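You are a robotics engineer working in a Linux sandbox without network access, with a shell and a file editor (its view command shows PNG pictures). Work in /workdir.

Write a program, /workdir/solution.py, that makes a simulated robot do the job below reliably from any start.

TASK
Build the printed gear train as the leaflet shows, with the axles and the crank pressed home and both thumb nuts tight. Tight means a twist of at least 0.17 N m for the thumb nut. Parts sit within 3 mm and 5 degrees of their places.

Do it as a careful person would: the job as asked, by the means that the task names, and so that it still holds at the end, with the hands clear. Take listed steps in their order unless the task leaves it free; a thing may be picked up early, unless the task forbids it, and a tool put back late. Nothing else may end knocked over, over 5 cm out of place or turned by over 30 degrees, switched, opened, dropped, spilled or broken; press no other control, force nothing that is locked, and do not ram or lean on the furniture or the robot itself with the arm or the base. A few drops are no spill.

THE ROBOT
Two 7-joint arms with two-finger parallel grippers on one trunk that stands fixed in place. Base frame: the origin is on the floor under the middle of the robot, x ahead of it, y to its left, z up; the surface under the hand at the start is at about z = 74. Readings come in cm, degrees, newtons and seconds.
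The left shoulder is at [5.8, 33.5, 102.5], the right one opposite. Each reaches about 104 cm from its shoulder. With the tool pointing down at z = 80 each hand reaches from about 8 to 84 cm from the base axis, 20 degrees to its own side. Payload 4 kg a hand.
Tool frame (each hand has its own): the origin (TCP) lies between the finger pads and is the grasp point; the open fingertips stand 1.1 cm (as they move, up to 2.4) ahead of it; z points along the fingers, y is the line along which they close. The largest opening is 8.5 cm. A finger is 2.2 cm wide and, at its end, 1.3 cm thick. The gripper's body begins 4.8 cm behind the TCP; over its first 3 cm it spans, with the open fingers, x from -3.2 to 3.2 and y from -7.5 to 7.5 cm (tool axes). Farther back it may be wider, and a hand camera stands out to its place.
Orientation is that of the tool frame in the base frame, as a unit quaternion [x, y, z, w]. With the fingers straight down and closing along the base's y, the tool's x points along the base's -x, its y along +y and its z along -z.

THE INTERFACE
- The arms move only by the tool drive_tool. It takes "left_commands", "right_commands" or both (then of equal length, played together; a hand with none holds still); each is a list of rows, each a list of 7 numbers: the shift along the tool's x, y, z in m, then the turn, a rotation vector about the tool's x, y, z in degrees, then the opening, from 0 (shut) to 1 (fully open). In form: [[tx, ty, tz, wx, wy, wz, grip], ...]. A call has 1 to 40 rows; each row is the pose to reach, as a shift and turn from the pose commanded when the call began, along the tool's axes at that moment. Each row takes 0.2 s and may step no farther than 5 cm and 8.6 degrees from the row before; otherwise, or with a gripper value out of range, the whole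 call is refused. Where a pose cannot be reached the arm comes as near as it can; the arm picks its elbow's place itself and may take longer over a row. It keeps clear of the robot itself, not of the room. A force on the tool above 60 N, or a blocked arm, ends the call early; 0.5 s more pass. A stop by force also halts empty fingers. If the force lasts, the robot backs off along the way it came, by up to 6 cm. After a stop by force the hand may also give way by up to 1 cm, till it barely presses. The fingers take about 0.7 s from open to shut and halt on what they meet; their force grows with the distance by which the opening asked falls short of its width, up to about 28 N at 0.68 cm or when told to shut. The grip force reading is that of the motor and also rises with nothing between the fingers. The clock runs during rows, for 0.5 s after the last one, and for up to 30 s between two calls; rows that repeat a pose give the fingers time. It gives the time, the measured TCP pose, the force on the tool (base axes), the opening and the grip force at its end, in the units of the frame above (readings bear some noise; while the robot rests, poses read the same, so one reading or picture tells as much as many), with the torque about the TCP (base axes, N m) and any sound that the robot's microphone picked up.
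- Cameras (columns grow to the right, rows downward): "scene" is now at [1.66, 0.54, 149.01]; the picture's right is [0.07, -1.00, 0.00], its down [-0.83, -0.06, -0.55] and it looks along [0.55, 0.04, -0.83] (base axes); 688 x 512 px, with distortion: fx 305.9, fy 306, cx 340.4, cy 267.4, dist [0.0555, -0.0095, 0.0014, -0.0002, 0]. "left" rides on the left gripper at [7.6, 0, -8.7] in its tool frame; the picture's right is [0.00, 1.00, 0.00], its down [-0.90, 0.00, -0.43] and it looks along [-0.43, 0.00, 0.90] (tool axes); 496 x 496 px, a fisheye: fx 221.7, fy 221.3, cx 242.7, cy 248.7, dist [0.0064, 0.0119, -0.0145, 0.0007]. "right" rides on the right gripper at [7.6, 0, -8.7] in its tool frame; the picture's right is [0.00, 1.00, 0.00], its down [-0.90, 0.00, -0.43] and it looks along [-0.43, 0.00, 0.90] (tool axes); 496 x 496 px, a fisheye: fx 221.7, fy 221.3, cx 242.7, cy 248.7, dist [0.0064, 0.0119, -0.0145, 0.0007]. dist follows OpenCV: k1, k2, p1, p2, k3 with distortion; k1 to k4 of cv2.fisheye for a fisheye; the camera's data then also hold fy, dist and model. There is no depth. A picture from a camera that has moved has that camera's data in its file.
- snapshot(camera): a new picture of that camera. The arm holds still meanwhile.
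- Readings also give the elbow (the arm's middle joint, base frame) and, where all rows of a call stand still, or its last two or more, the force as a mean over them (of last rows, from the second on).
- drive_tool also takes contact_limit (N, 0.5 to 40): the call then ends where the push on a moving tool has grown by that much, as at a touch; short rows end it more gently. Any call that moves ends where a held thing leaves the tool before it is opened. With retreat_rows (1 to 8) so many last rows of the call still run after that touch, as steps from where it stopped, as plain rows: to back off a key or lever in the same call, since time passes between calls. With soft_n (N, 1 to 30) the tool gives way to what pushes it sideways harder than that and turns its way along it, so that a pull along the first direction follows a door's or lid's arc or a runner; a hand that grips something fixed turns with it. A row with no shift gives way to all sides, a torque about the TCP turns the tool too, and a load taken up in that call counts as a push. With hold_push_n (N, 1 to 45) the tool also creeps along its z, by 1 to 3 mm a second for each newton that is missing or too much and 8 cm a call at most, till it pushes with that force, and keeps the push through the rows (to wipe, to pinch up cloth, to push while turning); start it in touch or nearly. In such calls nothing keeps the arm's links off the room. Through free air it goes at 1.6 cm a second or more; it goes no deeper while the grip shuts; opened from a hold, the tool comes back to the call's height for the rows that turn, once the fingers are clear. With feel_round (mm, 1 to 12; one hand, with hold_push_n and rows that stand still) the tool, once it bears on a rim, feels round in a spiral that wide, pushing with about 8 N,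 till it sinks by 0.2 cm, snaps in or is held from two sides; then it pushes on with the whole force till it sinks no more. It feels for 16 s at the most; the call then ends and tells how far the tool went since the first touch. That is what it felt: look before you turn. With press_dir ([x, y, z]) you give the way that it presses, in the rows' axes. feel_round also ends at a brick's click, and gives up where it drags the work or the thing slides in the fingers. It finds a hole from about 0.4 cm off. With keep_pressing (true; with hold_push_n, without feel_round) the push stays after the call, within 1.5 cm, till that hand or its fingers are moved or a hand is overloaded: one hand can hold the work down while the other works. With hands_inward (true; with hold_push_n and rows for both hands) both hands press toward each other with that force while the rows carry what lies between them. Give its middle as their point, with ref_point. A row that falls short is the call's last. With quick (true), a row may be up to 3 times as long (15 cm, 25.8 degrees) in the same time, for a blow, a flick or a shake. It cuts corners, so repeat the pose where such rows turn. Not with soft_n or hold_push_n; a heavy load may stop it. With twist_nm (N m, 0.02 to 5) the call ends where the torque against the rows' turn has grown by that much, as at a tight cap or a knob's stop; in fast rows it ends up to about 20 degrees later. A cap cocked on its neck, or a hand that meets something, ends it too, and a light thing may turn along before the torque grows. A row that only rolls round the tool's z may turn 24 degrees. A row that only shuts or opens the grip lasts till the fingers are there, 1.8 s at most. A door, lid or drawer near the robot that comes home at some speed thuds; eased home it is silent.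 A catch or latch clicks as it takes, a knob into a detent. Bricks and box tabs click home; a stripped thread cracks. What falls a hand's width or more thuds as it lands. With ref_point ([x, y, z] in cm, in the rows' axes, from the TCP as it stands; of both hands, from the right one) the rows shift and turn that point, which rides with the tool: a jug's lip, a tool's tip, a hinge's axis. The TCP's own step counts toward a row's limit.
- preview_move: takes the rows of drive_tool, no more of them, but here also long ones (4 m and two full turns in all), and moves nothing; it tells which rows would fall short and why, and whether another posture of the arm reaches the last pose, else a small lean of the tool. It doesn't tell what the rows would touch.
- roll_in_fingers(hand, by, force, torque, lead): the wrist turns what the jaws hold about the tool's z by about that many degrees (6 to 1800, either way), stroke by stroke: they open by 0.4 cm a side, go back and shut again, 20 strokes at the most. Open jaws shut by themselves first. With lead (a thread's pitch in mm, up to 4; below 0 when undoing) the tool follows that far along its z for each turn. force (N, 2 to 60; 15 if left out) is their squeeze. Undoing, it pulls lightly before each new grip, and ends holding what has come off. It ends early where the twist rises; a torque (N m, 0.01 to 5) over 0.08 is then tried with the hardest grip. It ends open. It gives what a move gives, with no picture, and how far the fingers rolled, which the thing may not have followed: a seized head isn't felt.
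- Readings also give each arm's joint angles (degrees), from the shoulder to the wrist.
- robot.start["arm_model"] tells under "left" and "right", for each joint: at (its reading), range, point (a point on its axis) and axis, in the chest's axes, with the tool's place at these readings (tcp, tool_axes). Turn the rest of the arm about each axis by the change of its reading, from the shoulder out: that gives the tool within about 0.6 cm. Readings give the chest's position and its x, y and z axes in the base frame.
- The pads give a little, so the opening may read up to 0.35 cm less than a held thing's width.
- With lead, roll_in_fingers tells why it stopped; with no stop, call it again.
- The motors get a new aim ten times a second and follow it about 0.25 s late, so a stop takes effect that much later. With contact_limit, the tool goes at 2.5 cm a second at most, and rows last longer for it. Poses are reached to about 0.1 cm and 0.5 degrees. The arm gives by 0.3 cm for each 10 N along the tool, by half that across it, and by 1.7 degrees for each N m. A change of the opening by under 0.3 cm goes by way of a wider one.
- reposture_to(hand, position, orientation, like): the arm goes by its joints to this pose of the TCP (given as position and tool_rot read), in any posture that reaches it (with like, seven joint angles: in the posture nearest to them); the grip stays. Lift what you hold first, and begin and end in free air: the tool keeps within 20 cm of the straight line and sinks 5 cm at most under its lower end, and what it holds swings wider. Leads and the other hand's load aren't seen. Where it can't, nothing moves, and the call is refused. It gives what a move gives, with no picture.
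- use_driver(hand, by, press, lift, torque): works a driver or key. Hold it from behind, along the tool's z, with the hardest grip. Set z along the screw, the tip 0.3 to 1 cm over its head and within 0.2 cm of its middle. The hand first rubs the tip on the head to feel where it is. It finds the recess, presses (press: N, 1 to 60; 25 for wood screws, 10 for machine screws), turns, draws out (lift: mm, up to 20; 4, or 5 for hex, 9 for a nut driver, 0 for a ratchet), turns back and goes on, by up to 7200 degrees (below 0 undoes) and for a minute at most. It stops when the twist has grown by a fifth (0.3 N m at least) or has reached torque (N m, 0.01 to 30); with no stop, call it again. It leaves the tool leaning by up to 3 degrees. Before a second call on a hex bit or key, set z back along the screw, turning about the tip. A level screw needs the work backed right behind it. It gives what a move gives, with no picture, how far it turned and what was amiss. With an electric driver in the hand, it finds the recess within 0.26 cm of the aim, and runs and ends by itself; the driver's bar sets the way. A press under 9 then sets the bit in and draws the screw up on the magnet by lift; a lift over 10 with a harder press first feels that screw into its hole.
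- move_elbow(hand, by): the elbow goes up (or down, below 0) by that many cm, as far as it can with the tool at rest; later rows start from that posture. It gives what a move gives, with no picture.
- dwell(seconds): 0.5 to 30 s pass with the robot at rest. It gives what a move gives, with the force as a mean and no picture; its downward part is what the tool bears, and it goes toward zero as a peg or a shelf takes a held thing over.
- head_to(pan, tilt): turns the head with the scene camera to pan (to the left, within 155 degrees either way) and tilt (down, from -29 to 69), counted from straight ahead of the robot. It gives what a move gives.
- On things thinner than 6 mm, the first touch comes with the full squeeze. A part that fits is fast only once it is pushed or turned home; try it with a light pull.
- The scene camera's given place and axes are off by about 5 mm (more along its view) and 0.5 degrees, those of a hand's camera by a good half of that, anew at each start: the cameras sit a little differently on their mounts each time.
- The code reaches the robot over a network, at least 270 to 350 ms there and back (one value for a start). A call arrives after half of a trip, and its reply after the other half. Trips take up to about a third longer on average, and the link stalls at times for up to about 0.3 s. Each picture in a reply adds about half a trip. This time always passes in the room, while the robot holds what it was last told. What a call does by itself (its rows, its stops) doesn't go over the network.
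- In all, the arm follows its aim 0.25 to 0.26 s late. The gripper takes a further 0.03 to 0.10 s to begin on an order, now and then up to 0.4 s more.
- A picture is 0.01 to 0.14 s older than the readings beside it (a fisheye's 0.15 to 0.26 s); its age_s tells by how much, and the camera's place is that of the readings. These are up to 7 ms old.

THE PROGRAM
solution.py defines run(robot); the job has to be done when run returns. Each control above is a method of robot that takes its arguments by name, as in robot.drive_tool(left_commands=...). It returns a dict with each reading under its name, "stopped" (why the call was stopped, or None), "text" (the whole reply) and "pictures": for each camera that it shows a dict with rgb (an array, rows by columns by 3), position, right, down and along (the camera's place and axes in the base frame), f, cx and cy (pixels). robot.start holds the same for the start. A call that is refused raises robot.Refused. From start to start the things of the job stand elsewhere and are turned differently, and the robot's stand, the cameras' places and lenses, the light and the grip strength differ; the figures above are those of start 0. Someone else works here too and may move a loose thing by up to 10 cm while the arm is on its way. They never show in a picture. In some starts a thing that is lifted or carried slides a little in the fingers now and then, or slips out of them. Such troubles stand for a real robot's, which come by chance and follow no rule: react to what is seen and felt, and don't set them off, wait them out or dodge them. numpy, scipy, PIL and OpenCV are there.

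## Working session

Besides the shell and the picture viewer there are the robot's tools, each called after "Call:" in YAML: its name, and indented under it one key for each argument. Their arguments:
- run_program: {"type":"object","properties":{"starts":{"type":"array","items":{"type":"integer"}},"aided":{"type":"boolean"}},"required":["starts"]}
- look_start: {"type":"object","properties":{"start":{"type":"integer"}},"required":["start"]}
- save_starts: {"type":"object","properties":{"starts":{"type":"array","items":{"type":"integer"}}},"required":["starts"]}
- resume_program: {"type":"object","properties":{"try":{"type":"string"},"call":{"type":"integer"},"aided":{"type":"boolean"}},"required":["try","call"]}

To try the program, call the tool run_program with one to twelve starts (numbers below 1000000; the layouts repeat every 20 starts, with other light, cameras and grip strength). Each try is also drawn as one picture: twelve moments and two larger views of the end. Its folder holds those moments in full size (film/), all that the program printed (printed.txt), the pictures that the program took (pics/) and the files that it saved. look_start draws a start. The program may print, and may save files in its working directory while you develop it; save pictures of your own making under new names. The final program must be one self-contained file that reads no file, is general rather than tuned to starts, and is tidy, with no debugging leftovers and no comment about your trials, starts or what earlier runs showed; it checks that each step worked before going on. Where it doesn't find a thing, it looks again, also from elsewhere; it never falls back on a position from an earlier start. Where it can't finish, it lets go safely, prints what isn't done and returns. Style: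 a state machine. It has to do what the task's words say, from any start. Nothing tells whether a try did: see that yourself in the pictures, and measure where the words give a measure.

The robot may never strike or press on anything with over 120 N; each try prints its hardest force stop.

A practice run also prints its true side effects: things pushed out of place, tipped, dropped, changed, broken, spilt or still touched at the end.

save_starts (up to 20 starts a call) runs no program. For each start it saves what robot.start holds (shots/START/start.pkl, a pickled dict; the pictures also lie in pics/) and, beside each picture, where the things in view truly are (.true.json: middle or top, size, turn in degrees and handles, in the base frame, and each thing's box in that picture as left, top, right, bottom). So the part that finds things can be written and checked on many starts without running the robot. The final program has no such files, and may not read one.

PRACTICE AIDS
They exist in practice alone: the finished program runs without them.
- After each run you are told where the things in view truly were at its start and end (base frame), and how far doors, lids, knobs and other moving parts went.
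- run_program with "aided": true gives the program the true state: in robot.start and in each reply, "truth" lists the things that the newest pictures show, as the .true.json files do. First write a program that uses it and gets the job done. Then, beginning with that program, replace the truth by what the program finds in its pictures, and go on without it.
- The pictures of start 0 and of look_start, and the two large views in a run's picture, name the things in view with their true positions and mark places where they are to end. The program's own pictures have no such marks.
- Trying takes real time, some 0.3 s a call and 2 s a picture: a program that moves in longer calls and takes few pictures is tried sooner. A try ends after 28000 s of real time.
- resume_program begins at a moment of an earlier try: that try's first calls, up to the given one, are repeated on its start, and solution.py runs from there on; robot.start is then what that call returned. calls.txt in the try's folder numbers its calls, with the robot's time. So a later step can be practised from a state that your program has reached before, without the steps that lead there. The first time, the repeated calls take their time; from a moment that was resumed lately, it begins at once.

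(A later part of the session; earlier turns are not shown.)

Call:
run_program:
  starts: [80,81,82,83,92,93,94,95,96,97,98,99]
  aided: true

```text
start 80: the program ran to its end; ended at 1604 s after 594 calls; force stops 0; side effects: none; picture: runs/020_start80/film.png
truly, at the start (base frame, cm): gear train base middle [42.8, 4.7, 77.9], turned -90.0 degrees; bridge pillar middle [64.8, 25.9, 75.9], turned -136.0 degrees; bridge pillar middle [50.4, 19.0, 75.9], turned 145.0 degrees; drive pinion middle [46.1, 36.4, 77.0], turned -116.0 degrees; double gear middle [41.1, -18.2, 74.9], turned 62.0 degrees; double gear middle [47.3, 27.4, 74.9], turned 69.0 degrees; gear spacer middle [40.8, -25.9, 74.4], turned 161.0 degrees; double gear middle [57.2, -28.8, 74.9], turned 100.0 degrees; gear spacer middle [39.3, 25.4, 74.9], turned 86.0 degrees; output gear middle [56.8, 27.5, 74.5], turned 66.0 degrees; gear spacer middle [50.4, -19.5, 75.3], turned 162.0 degrees; gear bridge middle [64.1, 3.6, 75.9], turned -91.0 degrees; steel axle middle [59.1, 16.7, 77.4], turned 89.0 degrees; steel axle middle [59.1, 13.1, 77.4], turned 89.0 degrees; steel axle middle [59.0, 9.5, 77.4], turned 89.0 degrees; steel axle middle [59.0, 5.9, 77.4], turned 89.0 degrees
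truly, at the end (base frame, cm): gear train base middle [42.8, 4.7, 77.9], turned -90.0 degrees; bridge pillar middle [64.8, 25.9, 75.9], turned -136.0 degrees; bridge pillar middle [50.4, 19.0, 75.9], turned 145.0 degrees; drive pinion middle [46.1, 36.4, 77.0], turned -116.0 degrees; double gear middle [41.1, -18.2, 74.9], turned 62.0 degrees; double gear middle [47.3, 27.4, 74.9], turned 69.0 degrees; gear spacer middle [41.4, -18.1, 76.2], turned 160.0 degrees; double gear middle [57.2, -28.8, 74.9], turned 100.0 degrees; gear spacer middle [39.3, 25.4, 74.9], turned 86.0 degrees; output gear middle [56.8, 27.5, 74.5], turned 66.0 degrees; gear spacer middle [50.4, -19.5, 75.3], turned 162.0 degrees; gear bridge middle [63.9, 3.6, 75.9], turned -90.0 degrees; steel axle middle [42.7, 12.3, 77.9], turned 89.0 degrees; steel axle middle [42.8, 8.4, 77.9], turned 89.0 degrees; steel axle middle [42.8, 4.7, 77.9], turned 66.0 degrees; steel axle middle [42.8, 1.0, 77.9], turned 90.0 degrees
INJ axle 3 186s offer Setback: a part slipped out of the left hand.
INJ green spacer 403s offer Setback: a part slipped out of the right hand.
479s choose Setback: the green spacer is nowhere to be seen.
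578s choose Setback: the green spacer is nowhere to be seen.
679s choose Setback: the green spacer is nowhere to be seen.
818s inspect Setback: the green spacer is not where it was taken to be.
875s choose Setback: the green spacer is nowhere to be seen.
959s choose Setback: the green spacer is nowhere to be seen.
1082s inspect Setback: the green spacer is not where it was taken to be.
1140s choose Setback: the green spacer is nowhere to be seen.
1226s choose Setback: the green spacer is nowhere to be seen.
1313s inspect Setback: the green spacer cannot be looked at.
1397s choose Setback: the green spacer is nowhere to be seen.
1484s choose Setback: the green spacer is nowhere to be seen.
1571s choose Setback: the green spacer is nowhere to be seen.
Not done: green spacer, blue spacer, purple spacer, pinion, yellow gear, green gear, blue gear, output gear, pillar 1, pillar 2, bridge, thumb nut 1, thumb nut 2, crank

start 81: the program ran to its end; ended at 2085 s after 729 calls; force stops 0; side effects: none; picture: runs/020_start81/film.png
truly, at the start (base frame, cm): gear train base middle [35.3, 7.7, 77.9], turned -79.0 degrees; bridge pillar middle [54.9, -20.3, 75.9], turned 15.0 degrees; bridge pillar middle [32.2, -16.4, 75.9], turned -46.0 degrees; drive pinion middle [30.2, 32.9, 77.0], turned -113.0 degrees; double gear middle [32.2, -25.1, 74.9], turned 144.0 degrees; double gear middle [52.8, 41.1, 74.9], turned 177.0 degrees; gear spacer middle [44.7, -28.0, 74.4], turned 0.0 degrees; double gear middle [44.9, -20.1, 74.9], turned -96.0 degrees; gear spacer middle [36.2, 26.1, 74.9], turned -1.0 degrees; output gear middle [45.1, 30.5, 74.5], turned 108.0 degrees; gear spacer middle [68.4, -14.6, 75.3], turned -104.0 degrees; gear bridge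 middle [53.0, 5.8, 75.9], turned -94.0 degrees; steel axle middle [48.8, 19.1, 77.4], turned 86.0 degrees; steel axle middle [48.5, 15.5, 77.4], turned 86.0 degrees; steel axle middle [48.3, 11.9, 77.4], turned 86.0 degrees; steel axle middle [48.1, 8.3, 77.4], turned 86.0 degrees
truly, at the end (base frame, cm): gear train base middle [35.3, 7.8, 77.9], turned -79.0 degrees; bridge pillar middle [37.6, -4.0, 77.9], turned 26.0 degrees; bridge pillar middle [33.0, 19.5, 77.9], turned -5.0 degrees; drive pinion middle [33.8, 15.1, 79.0], turned -150.0 degrees; double gear middle [34.6, 11.4, 76.9], turned 155.0 degrees; double gear middle [35.3, 7.8, 77.8], turned -176.0 degrees; double gear middle [36.1, 4.1, 78.7], turned -101.0 degrees; output gear middle [36.8, 0.4, 79.2], turned 113.0 degrees; gear bridge middle [35.3, 7.7, 80.2], turned -79.0 degrees; steel axle middle [34.6, 11.5, 77.9], turned 94.0 degrees; steel axle middle [35.3, 7.8, 77.9], turned 160.0 degrees; steel axle middle [36.0, 4.1, 77.9], turned 117.0 degrees; steel axle middle [36.8, 0.4, 77.9], turned 103.0 degrees; thumb nut middle [33.0, 19.5, 81.2], turned 142.0 degrees; thumb nut middle [37.6, -4.0, 81.2], turned -137.0 degrees; hand crank middle [34.1, 13.9, 82.8], turned -79.0 degrees
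INJ axle 3 188s offer Setback: a part slipped out of the left hand.
INJ pinion 635s set_down Setback: a part slipped out of the left hand.
INJ blue gear 906s offer Setback: a part slipped out of the right hand.
INJ bridge 1233s offer Setback: a part slipped out of the left hand.
1926s find_standing Setback: the crank has moved.
The gear train is built.

start 82: the program ran to its end; ended at 2501 s after 904 calls; force stops 0; side effects: none; picture: runs/020_start82/film.png
truly, at the start (base frame, cm): gear train base middle [41.1, -8.4, 77.9], turned -90.0 degrees; bridge pillar middle [36.2, -25.1, 75.9], turned 172.0 degrees; bridge pillar middle [62.6, -25.0, 75.9], turned -162.0 degrees; drive pinion middle [33.4, -7.4, 77.0], turned 96.0 degrees; double gear middle [32.9, -43.6, 74.9], turned -169.0 degrees; double gear middle [57.1, 12.3, 74.9], turned -66.0 degrees; gear spacer middle [53.5, -36.2, 74.4], turned 178.0 degrees; double gear middle [44.8, -33.4, 74.9], turned 166.0 degrees; gear spacer middle [31.8, -14.8, 74.9], turned 83.0 degrees; output gear middle [68.3, 9.1, 74.5], turned -169.0 degrees; gear spacer middle [43.4, -44.0, 75.3], turned -112.0 degrees; gear bridge middle [58.9, -12.0, 75.9], turned -90.0 degrees; steel axle middle [53.8, 1.0, 77.4], turned 90.0 degrees; steel axle middle [53.8, -2.6, 77.4], turned 90.0 degrees; steel axle middle [53.8, -6.2, 77.4], turned 90.0 degrees; steel axle middle [53.8, -9.8, 77.4], turned 90.0 degrees
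truly, at the end (base frame, cm): gear train base middle [41.0, -8.4, 77.9], turned -90.0 degrees; bridge pillar middle [40.9, -20.5, 77.9], turned 171.0 degrees; bridge pillar middle [41.1, 3.5, 77.9], turned 123.0 degrees; drive pinion middle [41.0, -1.0, 79.0], turned 83.0 degrees; double gear middle [41.0, -4.7, 76.9], turned -124.0 degrees; double gear middle [41.0, -8.5, 77.8], turned -125.0 degrees; double gear middle [41.0, -12.2, 78.7], turned 178.0 degrees; output gear middle [41.0, -15.9, 79.2], turned -169.0 degrees; gear bridge middle [41.0, -8.5, 80.2], turned -90.0 degrees; steel axle middle [41.0, -4.7, 77.9], turned 119.0 degrees; steel axle middle [41.0, -8.5, 77.9], turned 90.0 degrees; steel axle middle [41.0, -12.2, 77.9], turned 90.0 degrees; steel axle middle [41.0, -15.9, 77.9], turned 101.0 degrees; thumb nut middle [41.0, 3.6, 81.2], turned 172.0 degrees; thumb nut middle [40.9, -20.4, 81.2], turned -140.0 degrees; hand crank middle [41.0, -2.3, 82.8], turned -91.0 degrees
INJ axle 2 166s offer Setback: a part slipped out of the right hand.
INJ purple spacer 484s offer Setback: a part slipped out of the right hand.
812s check Setback: the pinion is not on its seat.
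INJ green gear 925s offer Setback: a part slipped out of the left hand.
1231s check Setback: the pillar 1 is not on its seat.
INJ thumb nut 1 1386s offer Setback: a part slipped out of the left hand.
1755s offer Setback: a part slipped out of the right hand.
2108s offer Setback: the base is not where it was.
2234s offer Setback: a part slipped out of the left hand.
2355s offer Setback: the base is not where it was.
The gear train is built.

start 83: the program ran to its end; ended at 2340 s after 841 calls; force stops 0; side effects: none; picture: runs/020_start83/film.png
truly, at the start (base frame, cm): gear train base middle [35.7, 9.1, 77.9], turned -89.0 degrees; bridge pillar middle [54.1, -14.5, 75.9], turned 173.0 degrees; bridge pillar middle [50.3, -11.3, 75.9], turned -137.0 degrees; drive pinion middle [44.2, 32.8, 77.0], turned 114.0 degrees; double gear middle [35.7, -16.9, 74.9], turned 51.0 degrees; double gear middle [33.6, 27.8, 74.9], turned 106.0 degrees; gear spacer middle [60.8, -20.4, 74.4], turned -76.0 degrees; double gear middle [34.1, -25.6, 74.9], turned 80.0 degrees; gear spacer middle [27.8, 13.5, 74.9], turned 1.0 degrees; output gear middle [41.9, 42.9, 74.5], turned -161.0 degrees; gear spacer middle [29.5, -14.3, 75.3], turned -98.0 degrees; gear bridge middle [54.4, 10.9, 75.9], turned -91.0 degrees; steel axle middle [49.5, 24.0, 77.4], turned 89.0 degrees; steel axle middle [49.4, 20.4, 77.4], turned 89.0 degrees; steel axle middle [49.4, 16.8, 77.4], turned 89.0 degrees; steel axle middle [49.4, 13.2, 77.4], turned 89.0 degrees
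truly, at the end (base frame, cm): gear train base middle [35.6, 9.1, 77.9], turned -89.0 degrees; bridge pillar middle [35.8, -2.9, 77.9], turned 174.0 degrees; bridge pillar middle [35.3, 21.1, 77.9], turned -136.0 degrees; drive pinion middle [35.4, 16.6, 79.0], turned 94.0 degrees; double gear middle [35.5, 12.8, 76.9], turned 35.0 degrees; double gear middle [35.6, 9.1, 77.8], turned 103.0 degrees; double gear middle [35.7, 5.3, 78.7], turned -43.0 degrees; output gear middle [35.8, 1.6, 79.2], turned 160.0 degrees; gear bridge middle [35.6, 9.1, 80.2], turned -89.0 degrees; steel axle middle [35.5, 12.8, 77.9], turned 90.0 degrees; steel axle middle [35.6, 9.1, 77.9], turned 91.0 degrees; steel axle middle [35.7, 5.3, 77.9], turned 8.0 degrees; steel axle middle [35.8, 1.6, 77.9], turned 96.0 degrees; thumb nut middle [35.3, 21.1, 81.2], turned 112.0 degrees; thumb nut middle [35.9, -2.9, 81.2], turned 55.0 degrees; hand crank middle [43.3, -15.4, 75.9], turned -112.0 degrees
INJ axle 4 223s offer Setback: a part slipped out of the left hand.
INJ blue spacer 515s offer Setback: a part slipped out of the left hand.
INJ blue gear 879s offer Setback: a part slipped out of the right hand.
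INJ bridge 1227s offer Setback: a part slipped out of the left hand.
1894s find_standing Setback: the crank has moved.
2018s set_down Setback: a part slipped out of the right hand.
2169s find Setback: the right hand cannot reach its goal.
2194s survey Setback: the right hand cannot reach its goal.
2218s survey Setback: the right hand cannot reach its goal.
2242s survey Setback: the right hand cannot reach its goal.
2262s survey Setback: the right hand cannot reach its goal.
2282s survey Setback: the right hand cannot reach its goal.
2302s survey Setback: the right hand cannot reach its goal.
2320s survey Setback: the right hand cannot reach its goal.
2339s survey Setback: the right hand cannot reach its goal.
Not done: crank

start 92: the program ran to its end; ended at 3255 s after 1181 calls; force stops 0; side effects: none; picture: runs/020_start92/film.png
truly, at the start (base frame, cm): gear train base middle [42.2, -6.1, 77.9], turned -85.0 degrees; bridge pillar middle [63.9, 7.5, 75.9], turned 158.0 degrees; bridge pillar middle [59.5, -24.4, 75.9], turned -149.0 degrees; drive pinion middle [67.2, 2.9, 77.0], turned -100.0 degrees; double gear middle [34.5, -30.8, 74.9], turned 29.0 degrees; double gear middle [36.9, 26.2, 74.9], turned 163.0 degrees; gear spacer middle [33.6, -39.5, 74.4], turned 65.0 degrees; double gear middle [52.1, -28.0, 74.9], turned 67.0 degrees; gear spacer middle [34.7, 14.1, 74.9], turned -150.0 degrees; output gear middle [52.3, 28.9, 74.5], turned 139.0 degrees; gear spacer middle [60.1, -33.7, 75.3], turned 122.0 degrees; gear bridge middle [57.6, -4.0, 75.9], turned -88.0 degrees; steel axle middle [52.1, 8.8, 77.4], turned 92.0 degrees; steel axle middle [52.2, 5.2, 77.4], turned 92.0 degrees; steel axle middle [52.3,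 1.6, 77.4], turned 92.0 degrees; steel axle middle [52.4, -2.0, 77.4], turned 92.0 degrees
truly, at the end (base frame, cm): gear train base middle [41.3, -6.2, 77.9], turned -89.0 degrees; bridge pillar middle [41.1, 5.9, 77.9], turned 159.0 degrees; bridge pillar middle [41.5, -18.2, 77.9], turned -149.0 degrees; drive pinion middle [41.2, 1.3, 79.0], turned 1.0 degrees; double gear middle [41.3, -2.4, 76.9], turned 27.0 degrees; double gear middle [41.3, -6.2, 77.8], turned 158.0 degrees; double gear middle [41.4, -9.9, 78.7], turned 22.0 degrees; output gear middle [41.4, -13.7, 79.2], turned 142.0 degrees; gear bridge middle [41.3, -6.2, 80.2], turned -89.0 degrees; steel axle middle [41.2, 1.3, 77.9], turned 93.0 degrees; steel axle middle [41.2, -2.4, 77.9], turned 93.0 degrees; steel axle middle [41.3, -6.2, 77.9], turned 78.0 degrees; steel axle middle [41.4, -9.9, 77.9], turned 79.0 degrees; steel axle middle [41.4, -13.7, 77.9], turned -16.0 degrees; thumb nut middle [41.1, 5.8, 81.2], turned 50.0 degrees; thumb nut middle [39.3, 21.2, 74.6], turned 44.0 degrees
INJ axle 5 256s offer Setback: a part slipped out of the right hand.
411s pick Setback: the fingers did not close on the axle 5.
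562s pick Setback: the fingers met something beside the axle 5.
714s pick Setback: the fingers met something beside the axle 5.
868s pick Setback: the fingers met something beside the axle 5.
1018s pick Setback: the fingers met something beside the axle 5.
1165s pick Setback: the fingers did not close on the axle 5.
INJ pinion 1553s offer Setback: a part slipped out of the left hand.
INJ blue gear 1853s offer Setback: a part slipped out of the right hand.
2080s check Setback: the blue gear is not on its seat.
INJ thumb nut 1 2344s offer Setback: a part slipped out of the left hand.
2672s check Setback: the base is not where it was.
2821s enter Setback: the thumb nut 1 does not go in.
2952s enter Setback: the thumb nut 1 does not go in.
2968s enter Setback: the thumb nut 1 does not go in.
2993s enter Setback: the thumb nut 1 does not go in.
3122s inspect Setback: the thumb nut 1 is not where it was taken to be.
3240s enter Setback: the thumb nut 1 does not go in.
Not done: thumb nut 1, thumb nut 2, crank

start 93: the program ran to its end; ended at 2835 s after 965 calls; force stops 0; side effects: none; picture: runs/020_start93/film.png
truly, at the start (base frame, cm): gear train base middle [43.5, 2.9, 77.9], turned -97.0 degrees; bridge pillar middle [57.8, -28.0, 75.9], turned 132.0 degrees; bridge pillar middle [31.9, -13.9, 75.9], turned -150.0 degrees; drive pinion middle [47.4, 37.5, 77.0], turned -33.0 degrees; double gear middle [60.5, -20.5, 74.9], turned -61.0 degrees; double gear middle [38.8, 27.4, 74.9], turned 36.0 degrees; gear spacer middle [33.5, -7.6, 74.4], turned -102.0 degrees; double gear middle [42.9, -23.8, 74.9], turned -79.0 degrees; gear spacer middle [49.1, 42.6, 74.9], turned 50.0 degrees; output gear middle [32.5, 5.9, 74.5], turned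 7.0 degrees; gear spacer middle [49.0, -18.4, 75.3], turned -116.0 degrees; gear bridge middle [58.9, 3.0, 75.9], turned -90.0 degrees; steel axle middle [53.8, 16.0, 77.4], turned 90.0 degrees; steel axle middle [53.8, 12.4, 77.4], turned 90.0 degrees; steel axle middle [53.8, 8.8, 77.4], turned 90.0 degrees; steel axle middle [53.8, 5.2, 77.4], turned 90.0 degrees
truly, at the end (base frame, cm): gear train base middle [43.4, 2.9, 77.9], turned -97.0 degrees; bridge pillar middle [44.8, 14.8, 77.9], turned 126.0 degrees; bridge pillar middle [42.0, -9.0, 77.9], turned 157.0 degrees; drive pinion middle [44.3, 10.4, 79.0], turned -49.0 degrees; double gear middle [43.8, 6.6, 76.9], turned -139.0 degrees; double gear middle [43.4, 2.9, 77.8], turned 32.0 degrees; double gear middle [43.0, -0.8, 78.7], turned -87.0 degrees; output gear middle [42.6, -4.6, 79.2], turned 24.0 degrees; gear bridge middle [43.4, 2.9, 80.2], turned -97.0 degrees; steel axle middle [43.8, 6.6, 77.9], turned 85.0 degrees; steel axle middle [43.4, 2.9, 77.9], turned 84.0 degrees; steel axle middle [43.0, -0.8, 77.9], turned 99.0 degrees; steel axle middle [42.6, -4.6, 77.9], turned 101.0 degrees; thumb nut middle [44.8, 14.8, 81.2], turned -10.0 degrees; thumb nut middle [42.1, -9.0, 81.2], turned 91.0 degrees; hand crank middle [44.1, 9.1, 82.8], turned -96.0 degrees
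INJ axle 5 247s offer Setback: a part slipped out of the right hand.
442s offer Setback: a part slipped out of the right hand.
INJ green spacer 764s offer Setback: a part slipped out of the right hand.
INJ yellow gear 1086s offer Setback: a part slipped out of the right hand.
1211s pick Setback: the fingers did not close on the yellow gear.
1348s pick Setback: the fingers did not close on the yellow gear.
1484s pick Setback: the fingers did not close on the yellow gear.
INJ pillar 1 1887s offer Setback: a part slipped out of the left hand.
2652s check Setback: the base is not where it was.
The gear train is built.

start 94: the program ran to its end; ended at 2164 s after 764 calls; force stops 0; side effects: none; picture: runs/020_start94/film.png
truly, at the start (base frame, cm): gear train base middle [46.6, -0.7, 77.9], turned -89.0 degrees; bridge pillar middle [62.6, -16.8, 75.9], turned 170.0 degrees; bridge pillar middle [61.7, -21.0, 75.9], turned 103.0 degrees; drive pinion middle [45.2, 42.0, 77.0], turned -57.0 degrees; double gear middle [40.4, -21.9, 74.9], turned -122.0 degrees; double gear middle [48.6, 24.5, 74.9], turned 6.0 degrees; gear spacer middle [72.1, -12.7, 74.4], turned 67.0 degrees; double gear middle [53.6, -28.1, 74.9], turned -128.0 degrees; gear spacer middle [42.8, 24.8, 74.9], turned 178.0 degrees; output gear middle [60.1, 28.0, 74.5], turned -69.0 degrees; gear spacer middle [57.0, -18.5, 75.3], turned 37.0 degrees; gear bridge middle [63.9, 3.0, 75.9], turned -90.0 degrees; steel axle middle [58.8, 16.0, 77.4], turned 90.0 degrees; steel axle middle [58.8, 12.4, 77.4], turned 90.0 degrees; steel axle middle [58.8, 8.8, 77.4], turned 90.0 degrees; steel axle middle [58.8, 5.2, 77.4], turned 90.0 degrees
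truly, at the end (base frame, cm): gear train base middle [46.6, -0.7, 77.9], turned -89.0 degrees; bridge pillar middle [62.6, -16.8, 75.9], turned 170.0 degrees; bridge pillar middle [61.7, -21.0, 75.9], turned 103.0 degrees; drive pinion middle [45.2, 42.0, 77.0], turned -57.0 degrees; double gear middle [40.4, -21.9, 74.9], turned -122.0 degrees; double gear middle [48.6, 24.5, 74.9], turned 6.0 degrees; gear spacer middle [72.1, -12.7, 74.4], turned 67.0 degrees; double gear middle [53.6, -28.1, 74.9], turned -128.0 degrees; gear spacer middle [42.8, 24.8, 74.9], turned 178.0 degrees; output gear middle [60.1, 28.0, 74.5], turned -69.0 degrees; gear spacer middle [57.0, -18.5, 75.3], turned 37.0 degrees; gear bridge middle [63.9, 3.0, 75.9], turned -90.0 degrees; steel axle middle [46.5, 6.8, 77.9], turned 91.0 degrees; steel axle middle [46.6, 3.1, 77.9], turned 91.0 degrees; steel axle middle [46.6, -0.7, 77.9], turned 91.0 degrees; steel axle middle [52.5, -6.2, 75.0], turned -81.0 degrees
INJ axle 4 215s offer Setback: a part slipped out of the left hand.
356s pick Setback: the fingers did not close on the axle 4.
498s pick Setback: the fingers met something beside the axle 4.
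639s pick Setback: the fingers met something beside the axle 4.
788s pick Setback: the fingers met something beside the axle 4.
920s pick Setback: the fingers met something beside the axle 4.
1058s pick Setback: the fingers met something beside the axle 4.
1204s pick Setback: the fingers met something beside the axle 4.
1335s pick Setback: the fingers met something beside the axle 4.
1459s find_fallen_axle Setback: axle 4 does not lie where it was taken to be.
1611s pick Setback: the fingers met something beside the axle 4.
1741s pick Setback: the fingers met something beside the axle 4.
1882s pick Setback: the fingers met something beside the axle 4.
2028s pick Setback: the fingers met something beside the axle 4.
2158s pick Setback: the fingers met something beside the axle 4.
Not done: axle 4, axle 5, green spacer, blue spacer, purple spacer, pinion, yellow gear, green gear, blue gear, output gear, pillar 1, pillar 2, bridge, thumb nut 1, thumb nut 2, crank

start 95: the program ran to its end; ended at 1930 s after 676 calls; force stops 1, the hardest at 60 N; side effects: none; picture: runs/020_start95/film.png
truly, at the start (base frame, cm): gear train base middle [44.2, 4.4, 77.9], turned -90.0 degrees; bridge pillar middle [35.8, 0.7, 75.9], turned 156.0 degrees; bridge pillar middle [44.9, -21.8, 75.9], turned -55.0 degrees; drive pinion middle [68.0, 18.7, 77.0], turned -101.0 degrees; double gear middle [33.4, -6.0, 74.9], turned -165.0 degrees; double gear middle [42.8, 34.6, 74.9], turned -109.0 degrees; gear spacer middle [42.8, -17.1, 74.4], turned -9.0 degrees; double gear middle [50.8, -27.7, 74.9], turned 15.0 degrees; gear spacer middle [34.0, 20.2, 74.9], turned 47.0 degrees; output gear middle [42.0, 24.0, 74.5], turned 151.0 degrees; gear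 spacer middle [35.0, -30.0, 75.3], turned -179.0 degrees; gear bridge middle [58.4, -3.0, 75.9], turned -93.0 degrees; steel axle middle [53.9, 10.2, 77.4], turned 87.0 degrees; steel axle middle [53.8, 6.6, 77.4], turned 87.0 degrees; steel axle middle [53.6, 3.0, 77.4], turned 87.0 degrees; steel axle middle [53.4, -0.6, 77.4], turned 87.0 degrees
truly, at the end (base frame, cm): gear train base middle [44.1, 4.5, 77.9], turned -90.0 degrees; bridge pillar middle [44.0, 16.5, 77.9], turned 171.0 degrees; bridge pillar middle [44.1, -7.5, 77.9], turned -55.0 degrees; drive pinion middle [44.0, 12.0, 79.0], turned -111.0 degrees; double gear middle [44.0, 8.2, 76.9], turned -132.0 degrees; double gear middle [44.1, 4.5, 77.8], turned -123.0 degrees; double gear middle [44.1, 0.7, 78.7], turned 16.0 degrees; output gear middle [44.1, -3.0, 79.2], turned 163.0 degrees; gear bridge middle [44.0, 4.5, 80.2], turned -90.0 degrees; steel axle middle [44.0, 8.2, 77.9], turned 103.0 degrees; steel axle middle [44.1, 4.5, 77.9], turned 78.0 degrees; steel axle middle [44.1, 0.7, 77.9], turned 104.0 degrees; steel axle middle [44.1, -3.0, 77.9], turned 105.0 degrees; thumb nut middle [44.0, 16.5, 81.2], turned 42.0 degrees; thumb nut middle [44.2, -7.5, 81.2], turned -165.0 degrees; hand crank middle [44.0, 10.7, 82.8], turned -90.0 degrees
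INJ axle 3 185s offer Setback: a part slipped out of the left hand.
INJ purple spacer 491s offer Setback: a part slipped out of the right hand.
INJ output gear 846s offer Setback: a part slipped out of the left hand.
968s pick Setback: the fingers did not close on the output gear.
INJ bridge 1258s offer Setback: a part slipped out of the left hand.
The gear train is built.

start 96: the program ran to its end; ended at 2335 s after 808 calls; force stops 0; side effects: none; picture: runs/020_start96/film.png
truly, at the start (base frame, cm): gear train base middle [35.9, -7.6, 77.9], turned -91.0 degrees; bridge pillar middle [43.8, -2.8, 75.9], turned -125.0 degrees; bridge pillar middle [36.9, -41.8, 75.9], turned -100.0 degrees; drive pinion middle [28.0, 1.9, 77.0], turned -164.0 degrees; double gear middle [29.3, -34.8, 74.9], turned 25.0 degrees; double gear middle [48.5, 22.2, 74.9], turned -169.0 degrees; gear spacer middle [60.2, -8.0, 74.4], turned -82.0 degrees; double gear middle [39.9, -29.8, 74.9], turned 19.0 degrees; gear spacer middle [30.2, 9.9, 74.9], turned 70.0 degrees; output gear middle [37.3, 17.4, 74.5], turned 100.0 degrees; gear spacer middle [27.9, -4.3, 75.3], turned -47.0 degrees; gear bridge middle [54.8, -10.0, 75.9], turned -88.0 degrees; steel axle middle [49.3, 2.8, 77.4], turned 92.0 degrees; steel axle middle [49.4, -0.8, 77.4], turned 92.0 degrees; steel axle middle [49.5, -4.4, 77.4], turned 92.0 degrees; steel axle middle [49.7, -8.0, 77.4], turned 92.0 degrees
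truly, at the end (base frame, cm): gear train base middle [35.8, -7.7, 77.9], turned -91.0 degrees; bridge pillar middle [35.6, -19.7, 77.9], turned -10.0 degrees; bridge pillar middle [36.1, 4.3, 77.9], turned -86.0 degrees; drive pinion middle [36.0, -0.2, 79.0], turned 173.0 degrees; double gear middle [35.9, -3.9, 76.9], turned 101.0 degrees; double gear middle [35.8, -7.7, 77.8], turned -170.0 degrees; double gear middle [35.8, -11.4, 78.7], turned 21.0 degrees; output gear middle [35.7, -15.2, 79.2], turned 69.0 degrees; gear bridge middle [35.8, -7.7, 80.2], turned -91.0 degrees; steel axle middle [35.9, -3.9, 77.9], turned 92.0 degrees; steel axle middle [35.8, -7.7, 77.9], turned 77.0 degrees; steel axle middle [35.7, -11.4, 77.9], turned -149.0 degrees; steel axle middle [35.7, -15.2, 77.9], turned 91.0 degrees; thumb nut middle [36.1, 4.3, 81.2], turned -5.0 degrees; thumb nut middle [35.6, -19.7, 81.2], turned -15.0 degrees; hand crank middle [36.0, -1.4, 82.8], turned -91.0 degrees
INJ axle 4 217s offer Setback: a part slipped out of the right hand.
520s find_standing Setback: the blue spacer has moved.
INJ pinion 714s offer Setback: a part slipped out of the left hand.
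INJ blue gear 1045s offer Setback: a part slipped out of the right hand.
1261s offer Setback: a part slipped out of the left hand.
INJ crank 2143s set_down Setback: a part slipped out of the right hand.
The gear train is built.

start 97: the program ran to its end; ended at 2053 s after 688 calls; force stops 0; side effects: none; picture: runs/020_start97/film.png
truly, at the start (base frame, cm): gear train base middle [29.8, -2.4, 77.9], turned 74.0 degrees; bridge pillar middle [37.9, -19.5, 74.8], turned -92.0 degrees; bridge pillar middle [55.5, -18.6, 75.9], turned 155.0 degrees; drive pinion middle [37.3, 19.1, 77.0], turned -90.0 degrees; double gear middle [27.3, -33.2, 74.9], turned -54.0 degrees; double gear middle [50.0, 31.6, 74.9], turned 7.0 degrees; gear spacer middle [55.6, 1.5, 74.4], turned -42.0 degrees; double gear middle [44.9, -31.7, 74.9], turned 156.0 degrees; gear spacer middle [23.3, 14.5, 74.9], turned 105.0 degrees; output gear middle [33.8, 30.8, 74.5], turned 54.0 degrees; gear spacer middle [22.3, -19.8, 75.3], turned -96.0 degrees; gear bridge middle [48.4, -7.1, 75.9], turned -93.0 degrees; steel axle middle [43.9, 6.1, 77.4], turned 87.0 degrees; steel axle middle [43.7, 2.5, 77.4], turned 87.0 degrees; steel axle middle [43.6, -1.1, 77.4], turned 87.0 degrees; steel axle middle [43.4, -4.7, 77.4], turned 87.0 degrees
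truly, at the end (base frame, cm): gear train base middle [29.7, -2.3, 77.9], turned 74.0 degrees; bridge pillar middle [26.4, -13.8, 77.9], turned -146.0 degrees; bridge pillar middle [33.1, 9.2, 77.9], turned 139.0 degrees; drive pinion middle [27.7, -9.5, 79.0], turned -122.0 degrees; double gear middle [28.7, -5.9, 76.9], turned 10.0 degrees; double gear middle [29.7, -2.3, 77.8], turned -20.0 degrees; double gear middle [30.8, 1.3, 78.7], turned 157.0 degrees; output gear middle [31.8, 4.9, 79.2], turned 13.0 degrees; gear bridge middle [29.7, -2.4, 80.2], turned 73.0 degrees; steel axle middle [28.7, -5.9, 77.9], turned -175.0 degrees; steel axle middle [29.7, -2.3, 77.9], turned 88.0 degrees; steel axle middle [30.8, 1.3, 77.9], turned 86.0 degrees; steel axle middle [31.8, 4.9, 77.9], turned 73.0 degrees; thumb nut middle [33.1, 9.2, 81.2], turned -179.0 degrees; thumb nut middle [26.3, -13.8, 81.2], turned 133.0 degrees; hand crank middle [28.0, -8.3, 82.8], turned 72.0 degrees
INJ axle 2 161s offer Setback: a part slipped out of the left hand.
INJ blue spacer 536s offer Setback: a part slipped out of the right hand.
INJ output gear 946s offer Setback: a part slipped out of the left hand.
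INJ crank 1854s offer Setback: a part slipped out of the right hand.
The gear train is built.

start 98: the program ran to its end; ended at 2830 s after 1094 calls; force stops 0; side effects: none; picture: runs/020_start98/film.png
truly, at the start (base frame, cm): gear train base middle [46.6, 0.2, 77.9], turned -99.0 degrees; bridge pillar middle [39.1, -27.3, 75.9], turned -40.0 degrees; bridge pillar middle [72.7, -3.2, 75.9], turned -91.0 degrees; drive pinion middle [42.7, 21.1, 77.0], turned -69.0 degrees; double gear middle [46.7, -25.2, 74.9], turned -77.0 degrees; double gear middle [57.5, 33.7, 74.9], turned 117.0 degrees; gear spacer middle [68.6, -20.7, 74.4], turned -126.0 degrees; double gear middle [54.9, -31.1, 74.9], turned -160.0 degrees; gear spacer middle [52.1, 19.3, 74.9], turned 12.0 degrees; output gear middle [61.2, 21.5, 74.5], turned 126.0 degrees; gear spacer middle [62.4, -22.2, 75.3], turned -31.0 degrees; gear bridge middle [63.9, -2.0, 75.9], turned -90.0 degrees; steel axle middle [58.8, 11.0, 77.4], turned 90.0 degrees; steel axle middle [58.8, 7.4, 77.4], turned 90.0 degrees; steel axle middle [58.8, 3.8, 77.4], turned 90.0 degrees; steel axle middle [58.8, 0.2, 77.4], turned 90.0 degrees
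truly, at the end (base frame, cm): gear train base middle [46.5, 0.2, 77.9], turned -98.0 degrees; bridge pillar middle [48.3, 12.0, 77.9], turned -49.0 degrees; bridge pillar middle [44.8, -11.7, 77.9], turned -38.0 degrees; drive pinion middle [47.7, 7.6, 79.0], turned -126.0 degrees; double gear middle [47.1, 3.9, 76.9], turned -84.0 degrees; double gear middle [46.5, 0.2, 77.8], turned 145.0 degrees; double gear middle [46.0, -3.5, 78.7], turned -146.0 degrees; output gear middle [45.5, -7.3, 79.2], turned 158.0 degrees; gear bridge middle [46.5, 0.2, 80.2], turned -99.0 degrees; steel axle middle [45.5, -7.3, 77.9], turned 79.0 degrees; thumb nut middle [48.3, 12.0, 81.2], turned -56.0 degrees; hand crank middle [77.5, -26.3, 75.9], turned 49.0 degrees; filter housing middle [52.5, 49.9, 75.9], turned -90.0 degrees; hub adapter middle [43.0, 50.5, 75.1], turned -90.0 degrees; hub nut middle [43.0, 42.5, 74.6], turned 90.0 degrees; bed carriage middle [49.5, -49.2, 75.1], turned -90.0 degrees
INJ axle 3 182s offer Setback: a part slipped out of the left hand.
INJ pinion 686s offer Setback: a part slipped out of the left hand.
INJ green gear 965s offer Setback: a part slipped out of the left hand.
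1095s pick Setback: the fingers did not close on the green gear.
1366s set_down Setback: a part slipped out of the right hand.
INJ thumb nut 1 1686s offer Setback: a part slipped out of the left hand.
2036s check Setback: the base is not where it was.
2220s find_standing Setback: the thumb nut 2 is not where it was.
2306s inspect Setback: the thumb nut 2 is not where it was taken to be.
2403s inspect Setback: the thumb nut 2 is not where it was taken to be.
2478s find_standing Setback: the thumb nut 2 is not where it was.
2564s inspect Setback: the thumb nut 2 is not where it was taken to be.
2656s inspect Setback: the thumb nut 2 is not where it was taken to be.
2734s find_standing Setback: the thumb nut 2 is not where it was.
2820s inspect Setback: the thumb nut 2 is not where it was taken to be.
Not done: thumb nut 2, crank

start 99: the program ran to its end; ended at 2800 s after 1038 calls; force stops 0; side effects: gt crank on the floor; picture: runs/020_start99/film.png
truly, at the start (base frame, cm): gear train base middle [52.7, -1.4, 77.9], turned -78.0 degrees; bridge pillar middle [63.3, -32.0, 75.9], turned -170.0 degrees; bridge pillar middle [65.2, -16.7, 74.8], turned 178.0 degrees; drive pinion middle [73.6, 25.8, 77.0], turned 154.0 degrees; double gear middle [51.7, -21.8, 74.9], turned -90.0 degrees; double gear middle [45.6, 19.0, 74.9], turned 106.0 degrees; gear spacer middle [59.0, -20.5, 74.4], turned 177.0 degrees; double gear middle [64.9, -26.1, 74.9], turned -15.0 degrees; gear spacer middle [53.1, 31.5, 74.9], turned -109.0 degrees; output gear middle [55.7, 20.5, 74.5], turned -102.0 degrees; gear spacer middle [67.8, -33.3, 75.3], turned -137.0 degrees; gear bridge middle [71.3, 2.5, 75.9], turned -95.0 degrees; steel axle middle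 [67.4, 15.9, 77.4], turned 85.0 degrees; steel axle middle [67.1, 12.3, 77.4], turned 85.0 degrees; steel axle middle [66.7, 8.7, 77.4], turned 85.0 degrees; steel axle middle [66.4, 5.1, 77.4], turned 85.0 degrees
truly, at the end (base frame, cm): gear train base middle [52.8, -1.3, 77.9], turned -79.0 degrees; bridge pillar middle [55.2, -13.1, 77.9], turned -144.0 degrees; bridge pillar middle [50.5, 10.5, 77.9], turned -66.0 degrees; drive pinion middle [51.3, 6.0, 79.0], turned 172.0 degrees; double gear middle [52.1, 2.4, 76.9], turned -6.0 degrees; double gear middle [52.8, -1.3, 77.8], turned 118.0 degrees; double gear middle [53.6, -5.0, 78.7], turned 4.0 degrees; output gear middle [54.3, -8.7, 79.2], turned -83.0 degrees; gear spacer middle [54.3, -8.7, 77.3], turned -155.0 degrees; gear bridge middle [52.8, -1.3, 80.2], turned -79.0 degrees; steel axle middle [52.1, 2.4, 78.0], turned 92.0 degrees; steel axle middle [52.8, -1.3, 77.9], turned 96.0 degrees; steel axle middle [53.6, -5.0, 77.9], turned -100.0 degrees; steel axle middle [54.3, -8.7, 77.9], turned 82.0 degrees; thumb nut middle [50.5, 10.4, 81.2], turned 135.0 degrees; thumb nut middle [55.2, -13.1, 81.2], turned -161.0 degrees
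INJ axle 4 218s offer Setback: a part slipped out of the left hand.
INJ blue spacer 515s offer Setback: a part slipped out of the left hand.
682s enter Setback: the blue spacer does not go in.
INJ yellow gear 857s offer Setback: a part slipped out of the right hand.
1638s find_standing Setback: the thumb nut 2 has moved.
INJ crank 1948s offer Setback: a part slipped out of the left hand.
2046s inspect Setback: the crank is not where it was taken to be.
2124s choose Setback: the crank is nowhere to be seen.
2208s choose Setback: the crank is nowhere to be seen.
2291s choose Setback: the crank is nowhere to be seen.
2374s choose Setback: the crank is nowhere to be seen.
2455s choose Setback: the crank is nowhere to be seen.
2538s choose Setback: the crank is nowhere to be seen.
2623s choose Setback: the crank is nowhere to be seen.
2706s choose Setback: the crank is nowhere to be seen.
2786s choose Setback: the crank is nowhere to be seen.
Not done: crank
```

```bash
cd /workdir; ls; wc -l src/*.py; ls runs | tail -30
```

```text
ba0.npy
ba0.py
bak
cam.py
dv.py
ed.py
exp_data.py
explib.py
lg.sh
mk.sh
mounts.pkl
orth.py
pics
pin.py
pr.sh
runs
sh.py
shots
solution.py
src
st.py
start0
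t1.py
t10.py
t11.py
t12.py
t13.py
t14.py
t15.py
t16.py
t17.py
t18.py
t19.py
t2.py
t20.py
t21.py
t22.py
t23.py
t24.py
t25.py
t26.py
t27.py
t3.py
t4.py
t5.py
t6.py
t7.py
t8.py
t9.py
t_cal.py
tile.py
truth.py
v
    79 src/10_head.py
    54 src/15_shapes.py
    77 src/20_view.py
    75 src/25_parts.py
   349 src/30_fit.py
   348 src/40_bench.py
   152 src/50_hand.py
   171 src/60_plan.py
   491 src/70_job.py
    68 src/dev_bridge.py
    70 src/dev_common.py
    12 src/dev_drop.py
    10 src/dev_inj.py
    22 src/dev_nut.py
     2 src/dev_run.py
    41 src/dev_skel.py
    65 src/exp_carry.py
    18 src/exp_move.py
  2104 total
017_start66
017_start67
017_start68
017_start69
017_start70
017_start71
018_start63
018_start64
018_start68
018_start69
019_start72
019_start73
019_start74
019_start75
019_start76
019_start77
019_start78
019_start79
020_start80
020_start81
020_start82
020_start83
020_start92
020_start93
020_start94
020_start95
020_start96
020_start97
020_start98
020_start99
```

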